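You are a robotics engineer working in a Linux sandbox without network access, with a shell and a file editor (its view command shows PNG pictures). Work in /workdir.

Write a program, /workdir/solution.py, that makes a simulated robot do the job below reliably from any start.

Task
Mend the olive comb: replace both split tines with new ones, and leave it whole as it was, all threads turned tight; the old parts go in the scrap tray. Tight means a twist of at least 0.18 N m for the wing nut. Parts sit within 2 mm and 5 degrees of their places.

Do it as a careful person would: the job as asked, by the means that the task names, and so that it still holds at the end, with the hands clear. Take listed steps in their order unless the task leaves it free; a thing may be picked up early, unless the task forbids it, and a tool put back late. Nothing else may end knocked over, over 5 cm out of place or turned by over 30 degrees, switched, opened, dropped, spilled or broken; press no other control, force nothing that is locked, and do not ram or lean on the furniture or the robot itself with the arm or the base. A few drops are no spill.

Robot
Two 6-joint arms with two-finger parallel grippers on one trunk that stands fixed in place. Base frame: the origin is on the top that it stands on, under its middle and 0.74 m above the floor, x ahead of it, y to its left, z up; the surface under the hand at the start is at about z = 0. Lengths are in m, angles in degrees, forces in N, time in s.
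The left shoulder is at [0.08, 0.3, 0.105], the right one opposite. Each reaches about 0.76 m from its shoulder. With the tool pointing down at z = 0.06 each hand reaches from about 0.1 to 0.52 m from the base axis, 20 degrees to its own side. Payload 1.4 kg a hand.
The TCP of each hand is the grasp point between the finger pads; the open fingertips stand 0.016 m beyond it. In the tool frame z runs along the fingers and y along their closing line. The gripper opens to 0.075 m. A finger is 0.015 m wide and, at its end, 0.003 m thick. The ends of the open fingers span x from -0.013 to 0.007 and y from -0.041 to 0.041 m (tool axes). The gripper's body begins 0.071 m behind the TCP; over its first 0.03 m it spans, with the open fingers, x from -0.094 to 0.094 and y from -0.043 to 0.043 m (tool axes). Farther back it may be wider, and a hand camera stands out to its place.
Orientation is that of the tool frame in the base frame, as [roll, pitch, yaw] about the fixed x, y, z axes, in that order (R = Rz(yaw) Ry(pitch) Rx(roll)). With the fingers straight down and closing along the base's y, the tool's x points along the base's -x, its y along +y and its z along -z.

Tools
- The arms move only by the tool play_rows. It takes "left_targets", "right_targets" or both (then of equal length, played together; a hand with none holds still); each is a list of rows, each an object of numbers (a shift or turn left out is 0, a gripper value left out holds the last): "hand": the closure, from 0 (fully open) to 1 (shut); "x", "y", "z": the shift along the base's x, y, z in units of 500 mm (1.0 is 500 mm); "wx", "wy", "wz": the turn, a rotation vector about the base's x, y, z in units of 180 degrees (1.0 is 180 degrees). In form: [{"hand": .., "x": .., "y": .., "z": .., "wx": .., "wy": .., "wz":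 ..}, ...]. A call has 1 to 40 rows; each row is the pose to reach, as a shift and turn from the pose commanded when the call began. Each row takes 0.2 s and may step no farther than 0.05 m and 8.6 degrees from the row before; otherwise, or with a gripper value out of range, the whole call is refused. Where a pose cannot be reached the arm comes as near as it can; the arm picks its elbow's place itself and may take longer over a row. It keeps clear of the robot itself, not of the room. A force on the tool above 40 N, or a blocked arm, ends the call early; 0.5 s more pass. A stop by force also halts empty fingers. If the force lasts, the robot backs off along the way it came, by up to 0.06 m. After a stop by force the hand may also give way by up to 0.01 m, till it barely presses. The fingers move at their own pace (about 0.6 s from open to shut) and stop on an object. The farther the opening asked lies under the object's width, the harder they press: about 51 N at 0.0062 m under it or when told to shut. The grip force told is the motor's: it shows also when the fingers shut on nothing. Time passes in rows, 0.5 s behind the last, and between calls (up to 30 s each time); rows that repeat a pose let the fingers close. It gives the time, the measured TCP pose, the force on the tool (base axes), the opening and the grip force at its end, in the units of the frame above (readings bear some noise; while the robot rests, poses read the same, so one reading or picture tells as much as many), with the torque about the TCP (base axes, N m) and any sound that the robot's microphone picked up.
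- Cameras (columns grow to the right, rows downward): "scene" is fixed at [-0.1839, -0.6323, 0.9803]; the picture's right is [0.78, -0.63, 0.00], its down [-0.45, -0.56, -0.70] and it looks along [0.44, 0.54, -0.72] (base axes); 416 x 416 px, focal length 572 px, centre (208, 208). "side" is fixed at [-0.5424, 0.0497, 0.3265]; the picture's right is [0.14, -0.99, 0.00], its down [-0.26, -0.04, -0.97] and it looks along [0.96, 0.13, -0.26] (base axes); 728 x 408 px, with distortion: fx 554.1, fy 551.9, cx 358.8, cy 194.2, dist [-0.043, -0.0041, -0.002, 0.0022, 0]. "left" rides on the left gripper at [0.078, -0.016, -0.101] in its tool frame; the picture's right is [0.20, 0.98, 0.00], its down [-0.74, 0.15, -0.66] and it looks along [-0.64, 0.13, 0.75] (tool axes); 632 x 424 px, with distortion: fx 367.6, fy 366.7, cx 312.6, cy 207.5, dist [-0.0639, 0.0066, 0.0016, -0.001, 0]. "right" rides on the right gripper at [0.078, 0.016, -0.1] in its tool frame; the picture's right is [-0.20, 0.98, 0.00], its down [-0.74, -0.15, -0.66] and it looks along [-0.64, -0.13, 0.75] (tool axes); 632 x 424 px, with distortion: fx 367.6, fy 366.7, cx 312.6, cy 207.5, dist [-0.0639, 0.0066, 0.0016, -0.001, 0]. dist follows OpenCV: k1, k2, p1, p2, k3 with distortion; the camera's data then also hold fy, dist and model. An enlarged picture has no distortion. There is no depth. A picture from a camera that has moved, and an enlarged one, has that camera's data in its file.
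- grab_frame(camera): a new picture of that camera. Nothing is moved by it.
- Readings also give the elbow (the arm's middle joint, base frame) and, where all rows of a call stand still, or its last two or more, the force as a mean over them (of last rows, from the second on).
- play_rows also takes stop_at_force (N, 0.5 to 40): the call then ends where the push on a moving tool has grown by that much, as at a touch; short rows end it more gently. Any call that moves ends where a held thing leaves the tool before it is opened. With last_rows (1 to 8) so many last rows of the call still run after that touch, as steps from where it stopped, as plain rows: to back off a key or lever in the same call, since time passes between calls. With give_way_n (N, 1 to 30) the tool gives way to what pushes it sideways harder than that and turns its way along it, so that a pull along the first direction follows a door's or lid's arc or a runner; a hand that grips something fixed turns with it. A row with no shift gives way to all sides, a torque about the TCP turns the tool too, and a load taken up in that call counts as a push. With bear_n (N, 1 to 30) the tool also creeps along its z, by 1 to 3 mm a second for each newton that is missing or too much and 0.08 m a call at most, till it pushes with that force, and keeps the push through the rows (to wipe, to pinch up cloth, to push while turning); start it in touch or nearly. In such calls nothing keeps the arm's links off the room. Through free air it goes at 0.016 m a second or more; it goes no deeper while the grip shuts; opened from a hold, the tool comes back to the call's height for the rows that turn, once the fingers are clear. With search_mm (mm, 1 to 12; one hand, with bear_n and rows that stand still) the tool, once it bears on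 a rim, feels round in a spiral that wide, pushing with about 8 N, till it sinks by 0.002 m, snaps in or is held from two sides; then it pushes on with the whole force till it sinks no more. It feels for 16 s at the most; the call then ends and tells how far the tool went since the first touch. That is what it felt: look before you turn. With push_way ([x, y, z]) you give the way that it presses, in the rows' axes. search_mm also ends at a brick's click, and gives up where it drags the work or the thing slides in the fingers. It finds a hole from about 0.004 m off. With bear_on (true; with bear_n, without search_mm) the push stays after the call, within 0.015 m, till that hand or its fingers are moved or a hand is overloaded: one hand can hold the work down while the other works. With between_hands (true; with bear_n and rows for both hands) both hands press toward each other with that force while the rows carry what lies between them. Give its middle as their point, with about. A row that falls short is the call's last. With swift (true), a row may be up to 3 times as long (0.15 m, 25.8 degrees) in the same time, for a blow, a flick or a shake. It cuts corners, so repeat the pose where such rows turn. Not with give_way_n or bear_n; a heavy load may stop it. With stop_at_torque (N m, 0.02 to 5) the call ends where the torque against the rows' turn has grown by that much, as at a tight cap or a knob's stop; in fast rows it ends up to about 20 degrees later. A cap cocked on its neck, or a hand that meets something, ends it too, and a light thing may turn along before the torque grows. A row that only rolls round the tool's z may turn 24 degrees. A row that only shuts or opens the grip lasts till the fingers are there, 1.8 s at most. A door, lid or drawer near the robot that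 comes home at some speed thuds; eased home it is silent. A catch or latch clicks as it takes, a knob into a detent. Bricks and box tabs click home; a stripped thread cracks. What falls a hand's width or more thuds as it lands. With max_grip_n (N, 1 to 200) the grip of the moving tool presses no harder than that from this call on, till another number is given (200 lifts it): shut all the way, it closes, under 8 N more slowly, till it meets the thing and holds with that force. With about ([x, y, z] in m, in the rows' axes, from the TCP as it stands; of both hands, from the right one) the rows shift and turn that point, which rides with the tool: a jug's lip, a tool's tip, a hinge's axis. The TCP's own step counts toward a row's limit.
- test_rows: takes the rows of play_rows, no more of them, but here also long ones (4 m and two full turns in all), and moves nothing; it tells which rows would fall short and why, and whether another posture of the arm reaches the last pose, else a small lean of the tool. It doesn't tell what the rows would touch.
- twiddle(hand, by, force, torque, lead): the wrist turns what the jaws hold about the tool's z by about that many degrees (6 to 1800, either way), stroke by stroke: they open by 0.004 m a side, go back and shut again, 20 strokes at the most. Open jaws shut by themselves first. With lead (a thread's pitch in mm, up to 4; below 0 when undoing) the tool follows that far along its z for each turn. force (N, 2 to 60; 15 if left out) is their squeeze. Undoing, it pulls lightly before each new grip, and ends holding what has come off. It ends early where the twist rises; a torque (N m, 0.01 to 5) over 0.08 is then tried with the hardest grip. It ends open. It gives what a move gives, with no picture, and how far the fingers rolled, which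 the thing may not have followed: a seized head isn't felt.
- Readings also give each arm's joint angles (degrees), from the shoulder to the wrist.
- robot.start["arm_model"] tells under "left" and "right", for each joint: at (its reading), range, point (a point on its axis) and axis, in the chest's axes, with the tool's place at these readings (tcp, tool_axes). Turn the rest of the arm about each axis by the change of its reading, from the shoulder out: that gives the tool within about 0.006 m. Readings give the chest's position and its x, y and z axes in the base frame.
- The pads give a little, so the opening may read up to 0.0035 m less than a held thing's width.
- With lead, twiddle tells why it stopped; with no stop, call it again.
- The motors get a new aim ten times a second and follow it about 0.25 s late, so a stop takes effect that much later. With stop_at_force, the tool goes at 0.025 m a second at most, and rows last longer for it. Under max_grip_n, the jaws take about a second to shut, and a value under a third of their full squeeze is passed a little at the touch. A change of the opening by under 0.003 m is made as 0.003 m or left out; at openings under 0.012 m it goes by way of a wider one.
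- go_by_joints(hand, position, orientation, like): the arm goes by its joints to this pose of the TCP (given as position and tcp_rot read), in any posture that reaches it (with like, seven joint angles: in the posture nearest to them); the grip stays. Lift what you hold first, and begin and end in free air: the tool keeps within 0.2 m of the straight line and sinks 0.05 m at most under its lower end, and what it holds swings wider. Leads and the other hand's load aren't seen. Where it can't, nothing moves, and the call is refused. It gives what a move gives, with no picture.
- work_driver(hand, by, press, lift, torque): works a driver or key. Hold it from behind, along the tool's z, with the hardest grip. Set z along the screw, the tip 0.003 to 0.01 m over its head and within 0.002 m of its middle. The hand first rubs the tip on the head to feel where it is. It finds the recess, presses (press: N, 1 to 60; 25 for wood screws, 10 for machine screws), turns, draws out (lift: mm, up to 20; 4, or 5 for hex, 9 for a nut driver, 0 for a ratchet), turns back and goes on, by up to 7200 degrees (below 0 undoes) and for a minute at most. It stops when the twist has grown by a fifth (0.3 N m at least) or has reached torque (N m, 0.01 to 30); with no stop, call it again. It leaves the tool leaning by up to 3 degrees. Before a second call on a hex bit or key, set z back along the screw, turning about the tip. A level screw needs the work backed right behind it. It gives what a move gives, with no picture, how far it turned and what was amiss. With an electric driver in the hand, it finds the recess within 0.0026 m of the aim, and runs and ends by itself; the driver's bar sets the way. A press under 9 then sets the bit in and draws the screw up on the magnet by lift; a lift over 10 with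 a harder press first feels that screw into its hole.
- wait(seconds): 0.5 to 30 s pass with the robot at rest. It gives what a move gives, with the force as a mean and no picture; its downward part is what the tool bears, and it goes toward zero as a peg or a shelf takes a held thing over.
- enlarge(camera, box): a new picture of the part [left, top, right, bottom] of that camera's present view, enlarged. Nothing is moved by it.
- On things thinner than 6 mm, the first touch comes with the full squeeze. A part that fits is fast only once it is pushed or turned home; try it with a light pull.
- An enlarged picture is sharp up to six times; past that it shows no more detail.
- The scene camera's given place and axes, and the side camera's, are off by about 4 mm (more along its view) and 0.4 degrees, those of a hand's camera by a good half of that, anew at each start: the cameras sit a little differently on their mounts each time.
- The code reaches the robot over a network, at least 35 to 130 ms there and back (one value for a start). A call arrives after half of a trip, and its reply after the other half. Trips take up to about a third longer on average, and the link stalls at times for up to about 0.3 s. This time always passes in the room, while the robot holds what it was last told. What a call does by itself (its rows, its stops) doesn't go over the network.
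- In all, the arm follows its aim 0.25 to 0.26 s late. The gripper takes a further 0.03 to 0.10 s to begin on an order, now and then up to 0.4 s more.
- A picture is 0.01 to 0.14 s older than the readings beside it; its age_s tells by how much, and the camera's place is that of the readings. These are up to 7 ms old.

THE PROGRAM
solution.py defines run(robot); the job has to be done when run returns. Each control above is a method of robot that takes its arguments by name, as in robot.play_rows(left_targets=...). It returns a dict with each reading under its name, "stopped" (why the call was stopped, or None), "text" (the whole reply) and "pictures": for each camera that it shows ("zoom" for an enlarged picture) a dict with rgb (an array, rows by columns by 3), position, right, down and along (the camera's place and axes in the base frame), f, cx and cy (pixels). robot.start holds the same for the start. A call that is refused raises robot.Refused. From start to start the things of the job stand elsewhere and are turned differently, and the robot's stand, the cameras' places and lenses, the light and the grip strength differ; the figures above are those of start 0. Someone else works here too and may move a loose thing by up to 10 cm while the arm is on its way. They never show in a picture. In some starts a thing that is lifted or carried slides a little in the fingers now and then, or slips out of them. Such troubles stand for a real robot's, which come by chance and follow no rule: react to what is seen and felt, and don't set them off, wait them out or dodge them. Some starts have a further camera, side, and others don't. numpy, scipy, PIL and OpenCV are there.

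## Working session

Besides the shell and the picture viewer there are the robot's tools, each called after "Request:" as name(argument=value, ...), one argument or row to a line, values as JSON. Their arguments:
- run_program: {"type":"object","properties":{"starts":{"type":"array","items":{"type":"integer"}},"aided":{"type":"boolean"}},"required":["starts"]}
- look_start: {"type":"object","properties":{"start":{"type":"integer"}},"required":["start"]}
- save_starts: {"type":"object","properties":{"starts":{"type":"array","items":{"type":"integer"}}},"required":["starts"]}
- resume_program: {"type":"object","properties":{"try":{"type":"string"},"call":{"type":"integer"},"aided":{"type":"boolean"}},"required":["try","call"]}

Start 0 reads:
time_s: 0.0
left_position: [0.3931, 0.2956, 0.1185]
left_tcp_rot: [-179.7, -1.9, 180.0]
left_ft_force: [-0.7, 0.1, 0.2]
left_ft_torque: [-0.03, 0.01, 0.0]
left_gripper_width: 0.075
left_grasp_force: 0.0
left_joint angles: [0.5, 25.4, 0.0, 75.3, 81.2, 89.7, 0.5]
left_elbow: [0.1931, 0.299, 0.3439]
right_position: [0.3857, -0.2217, 0.1239]
right_tcp_rot: [-179.8, -2.1, 179.4]
right_ft_force: [-0.2, -0.2, -0.1]
right_ft_torque: [0.0, 0.01, -0.02]
right_gripper_width: 0.075
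right_grasp_force: 0.0
right_joint angles: [11.8, 25.8, 0.0, 73.5, 82.8, 89.8, 12.4]
right_elbow: [0.1917, -0.272, 0.343]
chest position: [-0.0, -0.0, 0.1051]
chest axes: [[1.0, 0.0, 0.0], [0.0, 1.0, 0.0], [0.0, 0.0, 1.0]]
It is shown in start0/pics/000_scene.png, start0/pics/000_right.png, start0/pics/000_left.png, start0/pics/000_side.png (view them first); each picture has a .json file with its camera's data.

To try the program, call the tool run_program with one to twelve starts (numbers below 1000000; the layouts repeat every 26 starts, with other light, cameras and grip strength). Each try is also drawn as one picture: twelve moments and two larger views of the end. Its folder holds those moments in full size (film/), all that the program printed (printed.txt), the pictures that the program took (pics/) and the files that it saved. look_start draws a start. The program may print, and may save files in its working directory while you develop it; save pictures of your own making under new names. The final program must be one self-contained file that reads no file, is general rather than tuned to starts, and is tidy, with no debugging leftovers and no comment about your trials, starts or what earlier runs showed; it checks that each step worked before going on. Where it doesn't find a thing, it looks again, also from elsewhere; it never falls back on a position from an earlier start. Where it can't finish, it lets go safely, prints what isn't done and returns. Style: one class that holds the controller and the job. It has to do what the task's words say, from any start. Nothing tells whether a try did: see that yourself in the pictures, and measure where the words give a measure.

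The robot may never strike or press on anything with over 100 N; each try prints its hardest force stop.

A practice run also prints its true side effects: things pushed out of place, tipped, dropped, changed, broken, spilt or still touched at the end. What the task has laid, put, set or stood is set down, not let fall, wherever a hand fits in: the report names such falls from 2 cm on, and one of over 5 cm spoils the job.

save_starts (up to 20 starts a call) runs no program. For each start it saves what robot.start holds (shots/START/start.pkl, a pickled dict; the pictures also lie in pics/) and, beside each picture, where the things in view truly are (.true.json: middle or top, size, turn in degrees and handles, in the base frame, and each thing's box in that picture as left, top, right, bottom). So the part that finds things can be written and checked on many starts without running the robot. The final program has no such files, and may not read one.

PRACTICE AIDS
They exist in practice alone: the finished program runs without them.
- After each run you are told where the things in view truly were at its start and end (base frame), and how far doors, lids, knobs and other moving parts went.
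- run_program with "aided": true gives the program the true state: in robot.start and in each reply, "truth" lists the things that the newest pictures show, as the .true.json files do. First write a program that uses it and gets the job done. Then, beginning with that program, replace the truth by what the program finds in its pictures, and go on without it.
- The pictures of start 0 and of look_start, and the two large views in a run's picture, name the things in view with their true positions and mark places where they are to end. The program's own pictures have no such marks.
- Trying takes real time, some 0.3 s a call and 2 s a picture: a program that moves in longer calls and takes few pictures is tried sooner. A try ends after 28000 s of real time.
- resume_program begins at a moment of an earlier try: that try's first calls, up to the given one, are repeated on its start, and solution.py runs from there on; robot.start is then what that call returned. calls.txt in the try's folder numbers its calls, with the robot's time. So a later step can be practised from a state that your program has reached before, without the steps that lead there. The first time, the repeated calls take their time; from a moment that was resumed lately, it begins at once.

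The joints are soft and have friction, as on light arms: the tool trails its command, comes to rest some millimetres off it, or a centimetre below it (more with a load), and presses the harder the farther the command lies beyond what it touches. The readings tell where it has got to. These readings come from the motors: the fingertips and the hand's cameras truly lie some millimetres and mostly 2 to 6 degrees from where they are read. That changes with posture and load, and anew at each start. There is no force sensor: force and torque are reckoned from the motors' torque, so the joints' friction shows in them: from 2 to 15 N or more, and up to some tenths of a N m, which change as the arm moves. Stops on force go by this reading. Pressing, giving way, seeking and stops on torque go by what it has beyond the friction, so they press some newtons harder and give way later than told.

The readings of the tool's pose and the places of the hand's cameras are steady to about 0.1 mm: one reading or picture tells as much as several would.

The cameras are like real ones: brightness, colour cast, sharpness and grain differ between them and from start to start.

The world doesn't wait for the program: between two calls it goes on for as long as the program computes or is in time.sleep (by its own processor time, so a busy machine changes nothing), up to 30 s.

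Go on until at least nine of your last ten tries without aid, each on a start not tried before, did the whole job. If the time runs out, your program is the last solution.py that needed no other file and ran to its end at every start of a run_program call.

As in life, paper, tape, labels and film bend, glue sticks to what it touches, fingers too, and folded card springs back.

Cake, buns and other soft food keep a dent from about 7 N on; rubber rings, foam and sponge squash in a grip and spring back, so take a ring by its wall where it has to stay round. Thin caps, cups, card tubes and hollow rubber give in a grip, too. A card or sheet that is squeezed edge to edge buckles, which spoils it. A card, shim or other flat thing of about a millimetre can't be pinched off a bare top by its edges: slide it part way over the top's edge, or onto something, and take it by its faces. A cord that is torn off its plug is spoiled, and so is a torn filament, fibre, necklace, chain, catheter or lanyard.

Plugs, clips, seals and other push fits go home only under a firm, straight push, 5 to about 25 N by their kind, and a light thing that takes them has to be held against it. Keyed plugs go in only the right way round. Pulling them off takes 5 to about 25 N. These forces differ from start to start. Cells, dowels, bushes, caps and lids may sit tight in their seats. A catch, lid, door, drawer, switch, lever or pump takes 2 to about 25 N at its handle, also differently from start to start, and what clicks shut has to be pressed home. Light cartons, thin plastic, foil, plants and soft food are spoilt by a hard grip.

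```bash
cd /workdir; ls -laR . | head -50; cat start0/pics/*.json; nproc; free -g; python3 -V
```

```text
.:
total 16
drwxr-xr-x  4 agent agent 4096 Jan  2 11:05 .
drwxr-xr-x 22 root  root  4096 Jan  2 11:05 ..
drwxr-xr-x  2 agent agent 4096 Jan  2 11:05 pics
drwxr-xr-x  3 agent agent 4096 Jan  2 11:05 start0

./pics:
total 8
drwxr-xr-x 2 agent agent 4096 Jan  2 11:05 .
drwxr-xr-x 4 agent agent 4096 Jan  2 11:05 ..

./start0:
total 12
drwxr-xr-x 3 agent agent 4096 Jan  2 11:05 .
drwxr-xr-x 4 agent agent 4096 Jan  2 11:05 ..
drwxr-xr-x 2 agent agent 4096 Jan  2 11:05 pics

./start0/pics:
total 1392
drwxr-xr-x 2 agent agent   4096 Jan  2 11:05 .
drwxr-xr-x 3 agent agent   4096 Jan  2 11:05 ..
-rw-r--r-- 1 agent agent    274 Jan  1  1970 000_left.json
-rw-r--r-- 1 agent agent 390319 Jan  1  1970 000_left.png
-rw-r--r-- 1 agent agent    278 Jan  1  1970 000_right.json
-rw-r--r-- 1 agent agent 321227 Jan  1  1970 000_right.png
-rw-r--r-- 1 agent agent    200 Jan  1  1970 000_scene.json
-rw-r--r-- 1 agent agent 249525 Jan  1  1970 000_scene.png
-rw-r--r-- 1 agent agent    273 Jan  1  1970 000_side.json
-rw-r--r-- 1 agent agent 431270 Jan  1  1970 000_side.png
{"position": [0.3176, 0.2799, 0.2221], "right": [-0.2024, 0.9793, 0.0015], "down": [0.7596, 0.156, 0.6315], "along": [0.6182, 0.129, -0.7753], "f": 367.6, "cx": 312.6, "cy": 207.5, "fy": 366.7, "dist": [-0.0639, 0.0066, 0.0016, -0.001, 0], "model": "radial", "age_s": 0.047}{"position": [0.3116, -0.2044, 0.2282], "right": [0.2137, 0.9768, -0.0118], "down": [0.7601, -0.1587, 0.6302], "along": [0.6137, -0.1436, -0.7764], "f": 367.6, "cx": 312.6, "cy": 207.5, "fy": 366.7, "dist": [-0.0639, 0.0066, 0.0016, -0.001, 0], "model": "radial", "age_s": 0.04}{"position": [-0.1839, -0.6323, 0.9803], "right": [0.7777, -0.6286, 0.0], "down":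 [-0.4509, -0.5579, -0.6967], "along": [0.4379, 0.5418, -0.7174], "f": 571.5, "cx": 208.0, "cy": 208.0, "age_s": 0.074}{"position": [-0.5424, 0.0497, 0.3265], "right": [0.1367, -0.9906, 0.0], "down": [-0.2561, -0.0353, -0.966], "along": [0.957, 0.132, -0.2585], "f": 554.1, "cx": 358.8, "cy": 194.2, "fy": 551.9, "dist": [-0.043, -0.0041, -0.002, 0.0022, 0], "model": "radial", "age_s": 0.09}2
               total        used        free      shared  buff/cache   available
Mem:               3           0           3           0           0           3
Swap:              0           0           0
Python 3.13.15
```

View /workdir/start0/pics/000_scene.png

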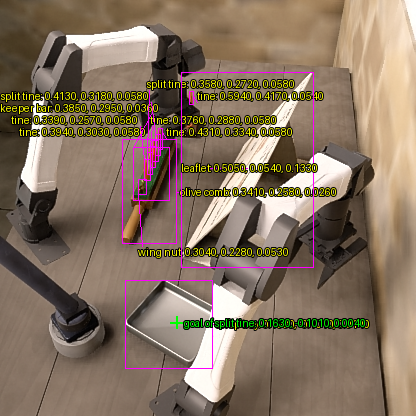

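View /workdir/start0/pics/000_right.png

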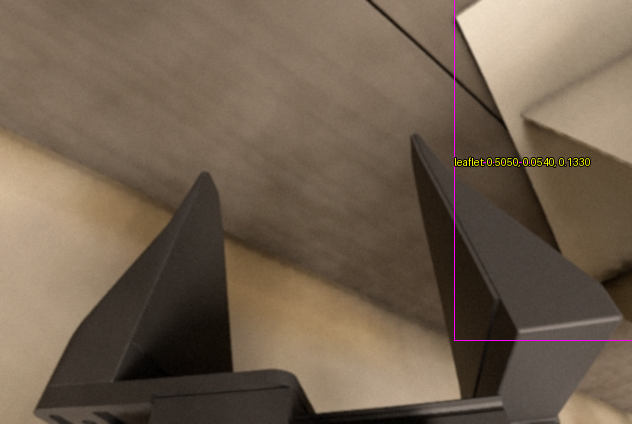

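View /workdir/start0/pics/000_left.png

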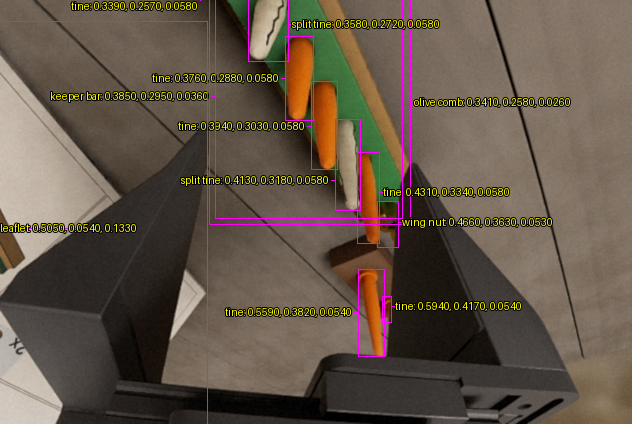

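View /workdir/start0/pics/000_side.png

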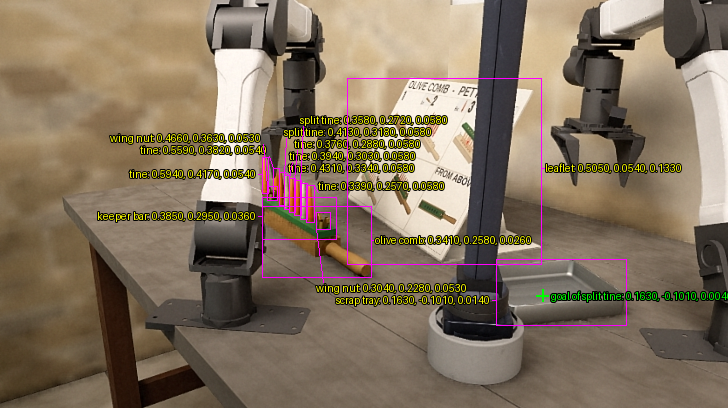

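Request:
save_starts(
  starts=[0,1,2,3,4,5,6,7,8,9,10,11,12],
)

```text
shots/0: start.pkl, pics/000_scene.true.json, pics/000_right.true.json, pics/000_left.true.json, pics/000_side.true.json
shots/1: start.pkl, pics/000_scene.true.json, pics/000_right.true.json, pics/000_left.true.json, pics/000_side.true.json
shots/2: start.pkl, pics/000_scene.true.json, pics/000_right.true.json, pics/000_left.true.json, pics/000_side.true.json
shots/3: start.pkl, pics/000_scene.true.json, pics/000_right.true.json, pics/000_left.true.json, pics/000_side.true.json
shots/4: start.pkl, pics/000_scene.true.json, pics/000_right.true.json, pics/000_left.true.json, pics/000_side.true.json
shots/5: start.pkl, pics/000_scene.true.json, pics/000_right.true.json, pics/000_left.true.json, pics/000_side.true.json
shots/6: start.pkl, pics/000_scene.true.json, pics/000_right.true.json, pics/000_left.true.json, pics/000_side.true.json
shots/7: start.pkl, pics/000_scene.true.json, pics/000_right.true.json, pics/000_left.true.json, pics/000_side.true.json
shots/8: start.pkl, pics/000_scene.true.json, pics/000_right.true.json, pics/000_left.true.json, pics/000_side.true.json
shots/9: start.pkl, pics/000_scene.true.json, pics/000_right.true.json, pics/000_left.true.json, pics/000_side.true.json
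shots/10: start.pkl, pics/000_scene.true.json, pics/000_right.true.json, pics/000_left.true.json, pics/000_side.true.json
shots/11: start.pkl, pics/000_scene.true.json, pics/000_right.true.json, pics/000_left.true.json, pics/000_side.true.json
shots/12: start.pkl, pics/000_scene.true.json, pics/000_right.true.json, pics/000_left.true.json, pics/000_side.true.json
```

Request:
save_starts(
  starts=[13,14,15,16,17,18,19,20,21,22,23,24,25],
)

```text
shots/13: start.pkl, pics/000_scene.true.json, pics/000_right.true.json, pics/000_left.true.json, pics/000_side.true.json
shots/14: start.pkl, pics/000_scene.true.json, pics/000_right.true.json, pics/000_left.true.json, pics/000_side.true.json
shots/15: start.pkl, pics/000_scene.true.json, pics/000_right.true.json, pics/000_left.true.json, pics/000_side.true.json
shots/16: start.pkl, pics/000_scene.true.json, pics/000_right.true.json, pics/000_left.true.json, pics/000_side.true.json
shots/17: start.pkl, pics/000_scene.true.json, pics/000_right.true.json, pics/000_left.true.json, pics/000_side.true.json
shots/18: start.pkl, pics/000_scene.true.json, pics/000_right.true.json, pics/000_left.true.json, pics/000_side.true.json
shots/19: start.pkl, pics/000_scene.true.json, pics/000_right.true.json, pics/000_left.true.json, pics/000_side.true.json
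shots/20: start.pkl, pics/000_scene.true.json, pics/000_right.true.json, pics/000_left.true.json, pics/000_side.true.json
shots/21: start.pkl, pics/000_scene.true.json, pics/000_right.true.json, pics/000_left.true.json, pics/000_side.true.json
shots/22: start.pkl, pics/000_scene.true.json, pics/000_right.true.json, pics/000_left.true.json, pics/000_side.true.json
shots/23: start.pkl, pics/000_scene.true.json, pics/000_right.true.json, pics/000_left.true.json, pics/000_side.true.json
shots/24: start.pkl, pics/000_scene.true.json, pics/000_right.true.json, pics/000_left.true.json, pics/000_side.true.json
shots/25: start.pkl, pics/000_scene.true.json, pics/000_right.true.json, pics/000_left.true.json, pics/000_side.true.json
```

```bash
cd /workdir; ls shots/0/pics shots/0; for f in shots/0/pics/*.true.json; do echo $f; cat $f; echo; done; python3 -c "
import pickle,pprint
d=pickle.load(open('shots/0/start.pkl','rb'))
for k,v in d.items():
    if k=='pictures':
        for c,p in v.items(): print(c,{kk:(vv if kk!='rgb' else vv.shape) for kk,vv in p.items()})
    else: print(k,':',v)
"; pip list 2>/dev/null
```

```text
shots/0:
pics
start.pkl

shots/0/pics:
000_left.json
000_left.png
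000_left.true.json
000_right.json
000_right.png
000_right.true.json
000_scene.json
000_scene.png
000_scene.true.json
000_side.json
000_side.png
000_side.true.json
shots/0/pics/000_left.true.json
{"time_s": 0.0, "things": [{"name": "olive comb", "centre": [0.341, 0.258, 0.026], "size": [0.36, 0.048, 0.051], "yaw": -140.0, "tilt": 0, "foot_top_z": [0.0, 0.051], "box": [209, -20, 410, 224]}, {"name": "tine", "centre": [0.431, 0.334, 0.058], "size": [0.017, 0.017, 0.092], "yaw": -140.0, "tilt": 0, "foot_top_z": [0.012, 0.104], "box": [357, 152, 379, 243]}, {"name": "tine", "centre": [0.594, 0.417, 0.054], "size": [0.017, 0.017, 0.092], "yaw": -135.0, "tilt": 0, "foot_top_z": [0.008, 0.1], "box": [382, 296, 391, 322]}, {"name": "tine", "centre": [0.394, 0.303, 0.058], "size": [0.017, 0.017, 0.092], "yaw": -140.0, "tilt": 0, "foot_top_z": [0.012, 0.104], "box": [311, 81, 337, 169]}, {"name": "tine", "centre": [0.376, 0.288, 0.058], "size": [0.017, 0.017, 0.092], "yaw": -140.0, "tilt": 0, "foot_top_z": [0.012, 0.104], "box": [285, 36, 313, 120]}, {"name": "tine", "centre": [0.559, 0.382, 0.054], "size": [0.017, 0.017, 0.092], "yaw": -135.0, "tilt": 0, "foot_top_z": [0.008, 0.1], "box": [358, 269, 384, 356]}, {"name": "tine", "centre": [0.339, 0.257, 0.058], "size": [0.017, 0.017, 0.092], "yaw": -140.0, "tilt": 0, "foot_top_z": [0.012, 0.104], "box": [204, -20, 223, -15]}, {"name": "keeper bar", "centre": [0.385, 0.295, 0.036], "size": [0.24, 0.034, 0.012], "yaw": -140.0, "tilt": 0, "foot_top_z": [0.03, 0.042], "box": [215, -20, 402, 218]}, {"name": "wing nut", "centre": [0.466, 0.363, 0.053], "size": [0.04, 0.017, 0.022], "yaw": -140.0, "tilt": 0, "foot_top_z": [0.042, 0.064], "box": [377, 201, 398, 247]}, {"name": "wing nut", "centre": [0.304, 0.228, 0.053], "size": [0.04, 0.017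, 0.022], "yaw": -140.0, "tilt": 0, "foot_top_z": [0.042, 0.064]}, {"name": "split tine", "centre": [0.413, 0.318, 0.058], "size": [0.017, 0.017, 0.092], "yaw": -140.0, "tilt": 0, "foot_top_z": [0.012, 0.104], "box": [335, 119, 360, 210]}, {"name": "split tine", "centre": [0.358, 0.272, 0.058], "size": [0.017, 0.017, 0.092], "yaw": -140.0, "tilt": 0, "foot_top_z": [0.012, 0.104], "box": [248, -15, 288, 61]}, {"name": "scrap tray", "top": [0.163, -0.101, 0.004], "size": [0.12, 0.15], "yaw": -162.0}, {"name": "leaflet", "centre": [0.505, 0.054, 0.133], "size": [0.42, 0.193, 0.265], "yaw": -150.0, "tilt": 0, "foot_top_z": [0.0, 0.265], "box": [-17, 21, 207, 436]}, {"name": "scrap tray", "centre": [0.163, -0.101, 0.014], "size": [0.13, 0.16, 0.028], "yaw": -162.0, "tilt": 0, "foot_top_z": [0.0, 0.028]}]}
shots/0/pics/000_right.true.json
{"time_s": 0.0, "things": [{"name": "olive comb", "centre": [0.341, 0.258, 0.026], "size": [0.36, 0.048, 0.051], "yaw": -140.0, "tilt": 0, "foot_top_z": [0.0, 0.051]}, {"name": "tine", "centre": [0.431, 0.334, 0.058], "size": [0.017, 0.017, 0.092], "yaw": -140.0, "tilt": 0, "foot_top_z": [0.012, 0.104]}, {"name": "tine", "centre": [0.594, 0.417, 0.054], "size": [0.017, 0.017, 0.092], "yaw": -135.0, "tilt": 0, "foot_top_z": [0.008, 0.1]}, {"name": "tine", "centre": [0.394, 0.303, 0.058], "size": [0.017, 0.017, 0.092], "yaw": -140.0, "tilt": 0, "foot_top_z": [0.012, 0.104]}, {"name": "tine", "centre": [0.376, 0.288, 0.058], "size": [0.017, 0.017, 0.092], "yaw": -140.0, "tilt": 0, "foot_top_z": [0.012, 0.104]}, {"name": "tine", "centre": [0.559, 0.382, 0.054], "size": [0.017, 0.017, 0.092], "yaw": -135.0, "tilt": 0, "foot_top_z": [0.008, 0.1]}, {"name": "tine", "centre": [0.339, 0.257, 0.058], "size": [0.017, 0.017, 0.092], "yaw": -140.0, "tilt":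 0, "foot_top_z": [0.012, 0.104]}, {"name": "keeper bar", "centre": [0.385, 0.295, 0.036], "size": [0.24, 0.034, 0.012], "yaw": -140.0, "tilt": 0, "foot_top_z": [0.03, 0.042]}, {"name": "wing nut", "centre": [0.466, 0.363, 0.053], "size": [0.04, 0.017, 0.022], "yaw": -140.0, "tilt": 0, "foot_top_z": [0.042, 0.064]}, {"name": "wing nut", "centre": [0.304, 0.228, 0.053], "size": [0.04, 0.017, 0.022], "yaw": -140.0, "tilt": 0, "foot_top_z": [0.042, 0.064]}, {"name": "split tine", "centre": [0.413, 0.318, 0.058], "size": [0.017, 0.017, 0.092], "yaw": -140.0, "tilt": 0, "foot_top_z": [0.012, 0.104]}, {"name": "split tine", "centre": [0.358, 0.272, 0.058], "size": [0.017, 0.017, 0.092], "yaw": -140.0, "tilt": 0, "foot_top_z": [0.012, 0.104]}, {"name": "scrap tray", "top": [0.163, -0.101, 0.004], "size": [0.12, 0.15], "yaw": -162.0}, {"name": "leaflet", "centre": [0.505, 0.054, 0.133], "size": [0.42, 0.193, 0.265], "yaw": -150.0, "tilt": 0, "foot_top_z": [0.0, 0.265], "box": [454, -18, 644, 340]}, {"name": "scrap tray", "centre": [0.163, -0.101, 0.014], "size": [0.13, 0.16, 0.028], "yaw": -162.0, "tilt": 0, "foot_top_z": [0.0, 0.028]}]}
shots/0/pics/000_scene.true.json
{"time_s": 0.0, "things": [{"name": "olive comb", "centre": [0.341, 0.258, 0.026], "size": [0.36, 0.048, 0.051], "yaw": -140.0, "tilt": 0, "foot_top_z": [0.0, 0.051], "box": [122, 139, 176, 243]}, {"name": "tine", "centre": [0.431, 0.334, 0.058], "size": [0.017, 0.017, 0.092], "yaw": -140.0, "tilt": 0, "foot_top_z": [0.012, 0.104], "box": [158, 128, 162, 149]}, {"name": "tine", "centre": [0.594, 0.417, 0.054], "size": [0.017, 0.017, 0.092], "yaw": -135.0, "tilt": 0, "foot_top_z": [0.008, 0.1], "box": [189, 91, 193, 104]}, {"name": "tine", "centre": [0.394, 0.303, 0.058], "size": [0.017, 0.017, 0.092], "yaw": -140.0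, "tilt": 0, "foot_top_z": [0.012, 0.104], "box": [152, 140, 158, 161]}, {"name": "tine", "centre": [0.376, 0.288, 0.058], "size": [0.017, 0.017, 0.092], "yaw": -140.0, "tilt": 0, "foot_top_z": [0.012, 0.104], "box": [150, 146, 155, 167]}, {"name": "tine", "centre": [0.559, 0.382, 0.054], "size": [0.017, 0.017, 0.092], "yaw": -135.0, "tilt": 0, "foot_top_z": [0.008, 0.1]}, {"name": "tine", "centre": [0.339, 0.257, 0.058], "size": [0.017, 0.017, 0.092], "yaw": -140.0, "tilt": 0, "foot_top_z": [0.012, 0.104], "box": [144, 159, 150, 180]}, {"name": "keeper bar", "centre": [0.385, 0.295, 0.036], "size": [0.24, 0.034, 0.012], "yaw": -140.0, "tilt": 0, "foot_top_z": [0.03, 0.042], "box": [133, 147, 169, 200]}, {"name": "wing nut", "centre": [0.466, 0.363, 0.053], "size": [0.04, 0.017, 0.022], "yaw": -140.0, "tilt": 0, "foot_top_z": [0.042, 0.064]}, {"name": "wing nut", "centre": [0.304, 0.228, 0.053], "size": [0.04, 0.017, 0.022], "yaw": -140.0, "tilt": 0, "foot_top_z": [0.042, 0.064], "box": [138, 179, 146, 194]}, {"name": "split tine", "centre": [0.413, 0.318, 0.058], "size": [0.017, 0.017, 0.092], "yaw": -140.0, "tilt": 0, "foot_top_z": [0.012, 0.104], "box": [155, 134, 160, 155]}, {"name": "split tine", "centre": [0.358, 0.272, 0.058], "size": [0.017, 0.017, 0.092], "yaw": -140.0, "tilt": 0, "foot_top_z": [0.012, 0.104], "box": [147, 152, 152, 174]}, {"name": "scrap tray", "top": [0.163, -0.101, 0.004], "size": [0.12, 0.15], "yaw": -162.0}, {"name": "leaflet", "centre": [0.505, 0.054, 0.133], "size": [0.42, 0.193, 0.265], "yaw": -150.0, "tilt": 0, "foot_top_z": [0.0, 0.265], "box": [181, 72, 313, 267]}, {"name": "scrap tray", "centre": [0.163, -0.101, 0.014], "size": [0.13, 0.16, 0.028], "yaw": -162.0, "tilt": 0, "foot_top_z": [0.0, 0.028], "box": [125, 280, 212, 368]}]}
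shots/0/pics/000_side.true.json
{"time_s": 0.0, "things": [{"name": "olive comb", "centre": [0.341, 0.258, 0.026], "size": [0.36, 0.048, 0.051], "yaw": -140.0, "tilt": 0, "foot_top_z": [0.0, 0.051], "box": [262, 206, 371, 277]}, {"name": "tine", "centre": [0.431, 0.334, 0.058], "size": [0.017, 0.017, 0.092], "yaw": -140.0, "tilt": 0, "foot_top_z": [0.012, 0.104], "box": [279, 172, 284, 205]}, {"name": "tine", "centre": [0.594, 0.417, 0.054], "size": [0.017, 0.017, 0.092], "yaw": -135.0, "tilt": 0, "foot_top_z": [0.008, 0.1], "box": [262, 157, 268, 193]}, {"name": "tine", "centre": [0.394, 0.303, 0.058], "size": [0.017, 0.017, 0.092], "yaw": -140.0, "tilt": 0, "foot_top_z": [0.012, 0.104], "box": [289, 178, 295, 212]}, {"name": "tine", "centre": [0.376, 0.288, 0.058], "size": [0.017, 0.017, 0.092], "yaw": -140.0, "tilt": 0, "foot_top_z": [0.012, 0.104], "box": [294, 180, 301, 215]}, {"name": "tine", "centre": [0.559, 0.382, 0.054], "size": [0.017, 0.017, 0.092], "yaw": -135.0, "tilt": 0, "foot_top_z": [0.008, 0.1], "box": [273, 168, 279, 197]}, {"name": "tine", "centre": [0.339, 0.257, 0.058], "size": [0.017, 0.017, 0.092], "yaw": -140.0, "tilt": 0, "foot_top_z": [0.012, 0.104], "box": [306, 185, 314, 222]}, {"name": "keeper bar", "centre": [0.385, 0.295, 0.036], "size": [0.24, 0.034, 0.012], "yaw": -140.0, "tilt": 0, "foot_top_z": [0.03, 0.042], "box": [262, 197, 336, 239]}, {"name": "wing nut", "centre": [0.466, 0.363, 0.053], "size": [0.04, 0.017, 0.022], "yaw": -140.0, "tilt": 0, "foot_top_z": [0.042, 0.064], "box": [267, 186, 277, 200]}, {"name": "wing nut", "centre": [0.304, 0.228, 0.053], "size": [0.04, 0.017, 0.022], "yaw": -140.0, "tilt": 0, "foot_top_z": [0.042, 0.064], "box": [316, 212, 330, 229]}, {"name": "split tine", "centre": [0.413, 0.318, 0.058], "size":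 [0.017, 0.017, 0.092], "yaw": -140.0, "tilt": 0, "foot_top_z": [0.012, 0.104], "box": [284, 175, 289, 209]}, {"name": "split tine", "centre": [0.358, 0.272, 0.058], "size": [0.017, 0.017, 0.092], "yaw": -140.0, "tilt": 0, "foot_top_z": [0.012, 0.104], "box": [300, 183, 307, 219]}, {"name": "scrap tray", "top": [0.163, -0.101, 0.004], "size": [0.12, 0.15], "yaw": -162.0}, {"name": "leaflet", "centre": [0.505, 0.054, 0.133], "size": [0.42, 0.193, 0.265], "yaw": -150.0, "tilt": 0, "foot_top_z": [0.0, 0.265], "box": [347, 78, 541, 264]}, {"name": "scrap tray", "centre": [0.163, -0.101, 0.014], "size": [0.13, 0.16, 0.028], "yaw": -162.0, "tilt": 0, "foot_top_z": [0.0, 0.028], "box": [496, 259, 626, 325]}]}
stopped : None
text : time_s: 0.0
left_position: [0.3931, 0.2956, 0.1185]
left_tcp_rot: [-179.7, -1.9, 180.0]
left_ft_force: [-0.7, 0.1, 0.2]
left_ft_torque: [-0.03, 0.01, 0.0]
left_gripper_width: 0.075
left_grasp_force: 0.0
left_joint angles: [0.5, 25.4, 0.0, 75.3, 81.2, 89.7, 0.5]
left_elbow: [0.1931, 0.299, 0.3439]
right_position: [0.3857, -0.2217, 0.1239]
right_tcp_rot: [-179.8, -2.1, 179.4]
right_ft_force: [-0.2, -0.2, -0.1]
right_ft_torque: [0.0, 0.01, -0.02]
right_gripper_width: 0.075
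right_grasp_force: 0.0
right_joint angles: [11.8, 25.8, 0.0, 73.5, 82.8, 89.8, 12.4]
right_elbow: [0.1917, -0.272, 0.343]
chest position: [-0.0, -0.0, 0.1051]
chest axes: [[1.0, 0.0, 0.0], [0.0, 1.0, 0.0], [0.0, 0.0, 1.0]]
time_s : 0.0
left_position : [0.3931, 0.2956, 0.1185]
left_tcp_rot : [-179.7, -1.9, 180.0]
left_ft_force : [-0.7, 0.1, 0.2]
left_ft_torque : [-0.03, 0.01, 0.0]
left_gripper_width : 0.075
left_grasp_force : 0.0
left_joint angles : [0.5, 25.4, 0.0, 75.3, 81.2, 89.7, 0.5]
left_elbow : [0.1931, 0.299, 0.3439]
right_position : [0.3857, -0.2217, 0.1239]
right_tcp_rot : [-179.8, -2.1, 179.4]
right_ft_force : [-0.2, -0.2, -0.1]
right_ft_torque : [0.0, 0.01, -0.02]
right_gripper_width : 0.075
right_grasp_force : 0.0
right_joint angles : [11.8, 25.8, 0.0, 73.5, 82.8, 89.8, 12.4]
right_elbow : [0.1917, -0.272, 0.343]
chest position : [-0.0, -0.0, 0.1051]
chest axes : [[1.0, 0.0, 0.0], [0.0, 1.0, 0.0], [0.0, 0.0, 1.0]]
scene {'position': array([-0.1839, -0.6323,  0.9803]), 'right': array([ 0.7777, -0.6286,  0.    ]), 'down': array([-0.4509, -0.5579, -0.6967]), 'along': array([ 0.4379,  0.5418, -0.7174]), 'f': 571.5, 'cx': 208.0, 'cy': 208.0, 'age_s': 0.074, 'rgb': (416, 416, 3)}
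right {'position': array([ 0.3116, -0.2044,  0.2282]), 'right': array([ 0.2137,  0.9768, -0.0118]), 'down': array([ 0.7601, -0.1587,  0.6302]), 'along': array([ 0.6137, -0.1436, -0.7764]), 'f': 367.6, 'cx': 312.6, 'cy': 207.5, 'fy': 366.7, 'dist': array([-0.0639,  0.0066,  0.0016, -0.001 ,  0.    ]), 'model': 'radial', 'age_s': 0.04, 'rgb': (424, 632, 3)}
left {'position': array([0.3176, 0.2799, 0.2221]), 'right': array([-0.2024,  0.9793,  0.0015]), 'down': array([0.7596, 0.156 , 0.6315]), 'along': array([ 0.6182,  0.129 , -0.7753]), 'f': 367.6, 'cx': 312.6, 'cy': 207.5, 'fy': 366.7, 'dist': array([-0.0639,  0.0066,  0.0016, -0.001 ,  0.    ]), 'model': 'radial', 'age_s': 0.047, 'rgb': (424, 632, 3)}
side {'position': array([-0.5424,  0.0497,  0.3265]), 'right': array([ 0.1367, -0.9906,  0.    ]), 'down': array([-0.2561, -0.0353, -0.966 ]), 'along': array([ 0.957 ,  0.132 , -0.2585]), 'f': 554.1, 'cx': 358.8, 'cy': 194.2, 'fy': 551.9, 'dist': array([-0.043 , -0.0041, -0.002 ,  0.0022,  0.    ]), 'model': 'radial', 'age_s': 0.09, 'rgb': (408, 728, 3)}
arm_model : {'left': {'at': [0.53, 25.36, 0.01, 75.29, 81.23, 89.71, 0.52], 'range': [[-148.0, 173.0], [-88.0, 118.0], [0.0, 0.0], [2.0, 175.0], [-88.0, 88.0], [2.0, 178.0], [-118.0, 118.0]], 'point': [[0.06, 0.3, -0.0409], [0.08, 0.2998, 0.0], [0.08, 0.2998, 0.0], [0.1931, 0.2987, 0.2386], [0.4449, 0.2964, 0.2523], [0.482, 0.2961, 0.177], [0.4414, 0.2963, 0.143]], 'axis': [[0.0, 0.0, -1.0], [0.0092, 1.0, 0.0], [0.0, 0.0, 0.0], [0.0092, 1.0, 0.0], [0.0092, 1.0, 0.0], [0.9994, -0.0092, -0.0328], [0.0328, 0.0048, 0.9995]], 'slides': [False, False, False, False, False, False, False], 'tcp': [0.3931, 0.2957, 0.0135], 'tool_axes': [[-0.9995, 0.0002, 0.0328], [0.0, 1.0, -0.0048], [-0.0328, -0.0048, -0.9995]]}, 'right': {'at': [11.81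, 25.79, 0.0, 73.51, 82.8, 89.78, 12.41], 'range': [[-148.0, 173.0], [-88.0, 118.0], [0.0, 0.0], [2.0, 175.0], [-88.0, 88.0], [2.0, 178.0], [-118.0, 118.0]], 'point': [[0.06, -0.3, -0.0409], [0.0796, -0.2959, 0.0], [0.0796, -0.2959, 0.0], [0.192, -0.2724, 0.2377], [0.4381, -0.2209, 0.2574], [0.4741, -0.2134, 0.182], [0.4342, -0.2216, 0.1482]], 'axis': [[0.0, 0.0, 1.0], [-0.2046, 0.9788, 0.0], [0.0, 0.0, 0.0], [-0.2046, 0.9788, 0.0], [-0.2046, 0.9788, 0.0], [-0.9782, -0.2045, 0.0365], [-0.0365, -0.0037, -0.9993]], 'slides': [False, False, False, False, False, False, False], 'tcp': [0.3855, -0.2216, 0.0189], 'tool_axes': [[-0.9993, 0.0106, 0.0365], [0.0105, 0.9999, -0.0041], [-0.0365, -0.0037, -0.9993]]}}
```

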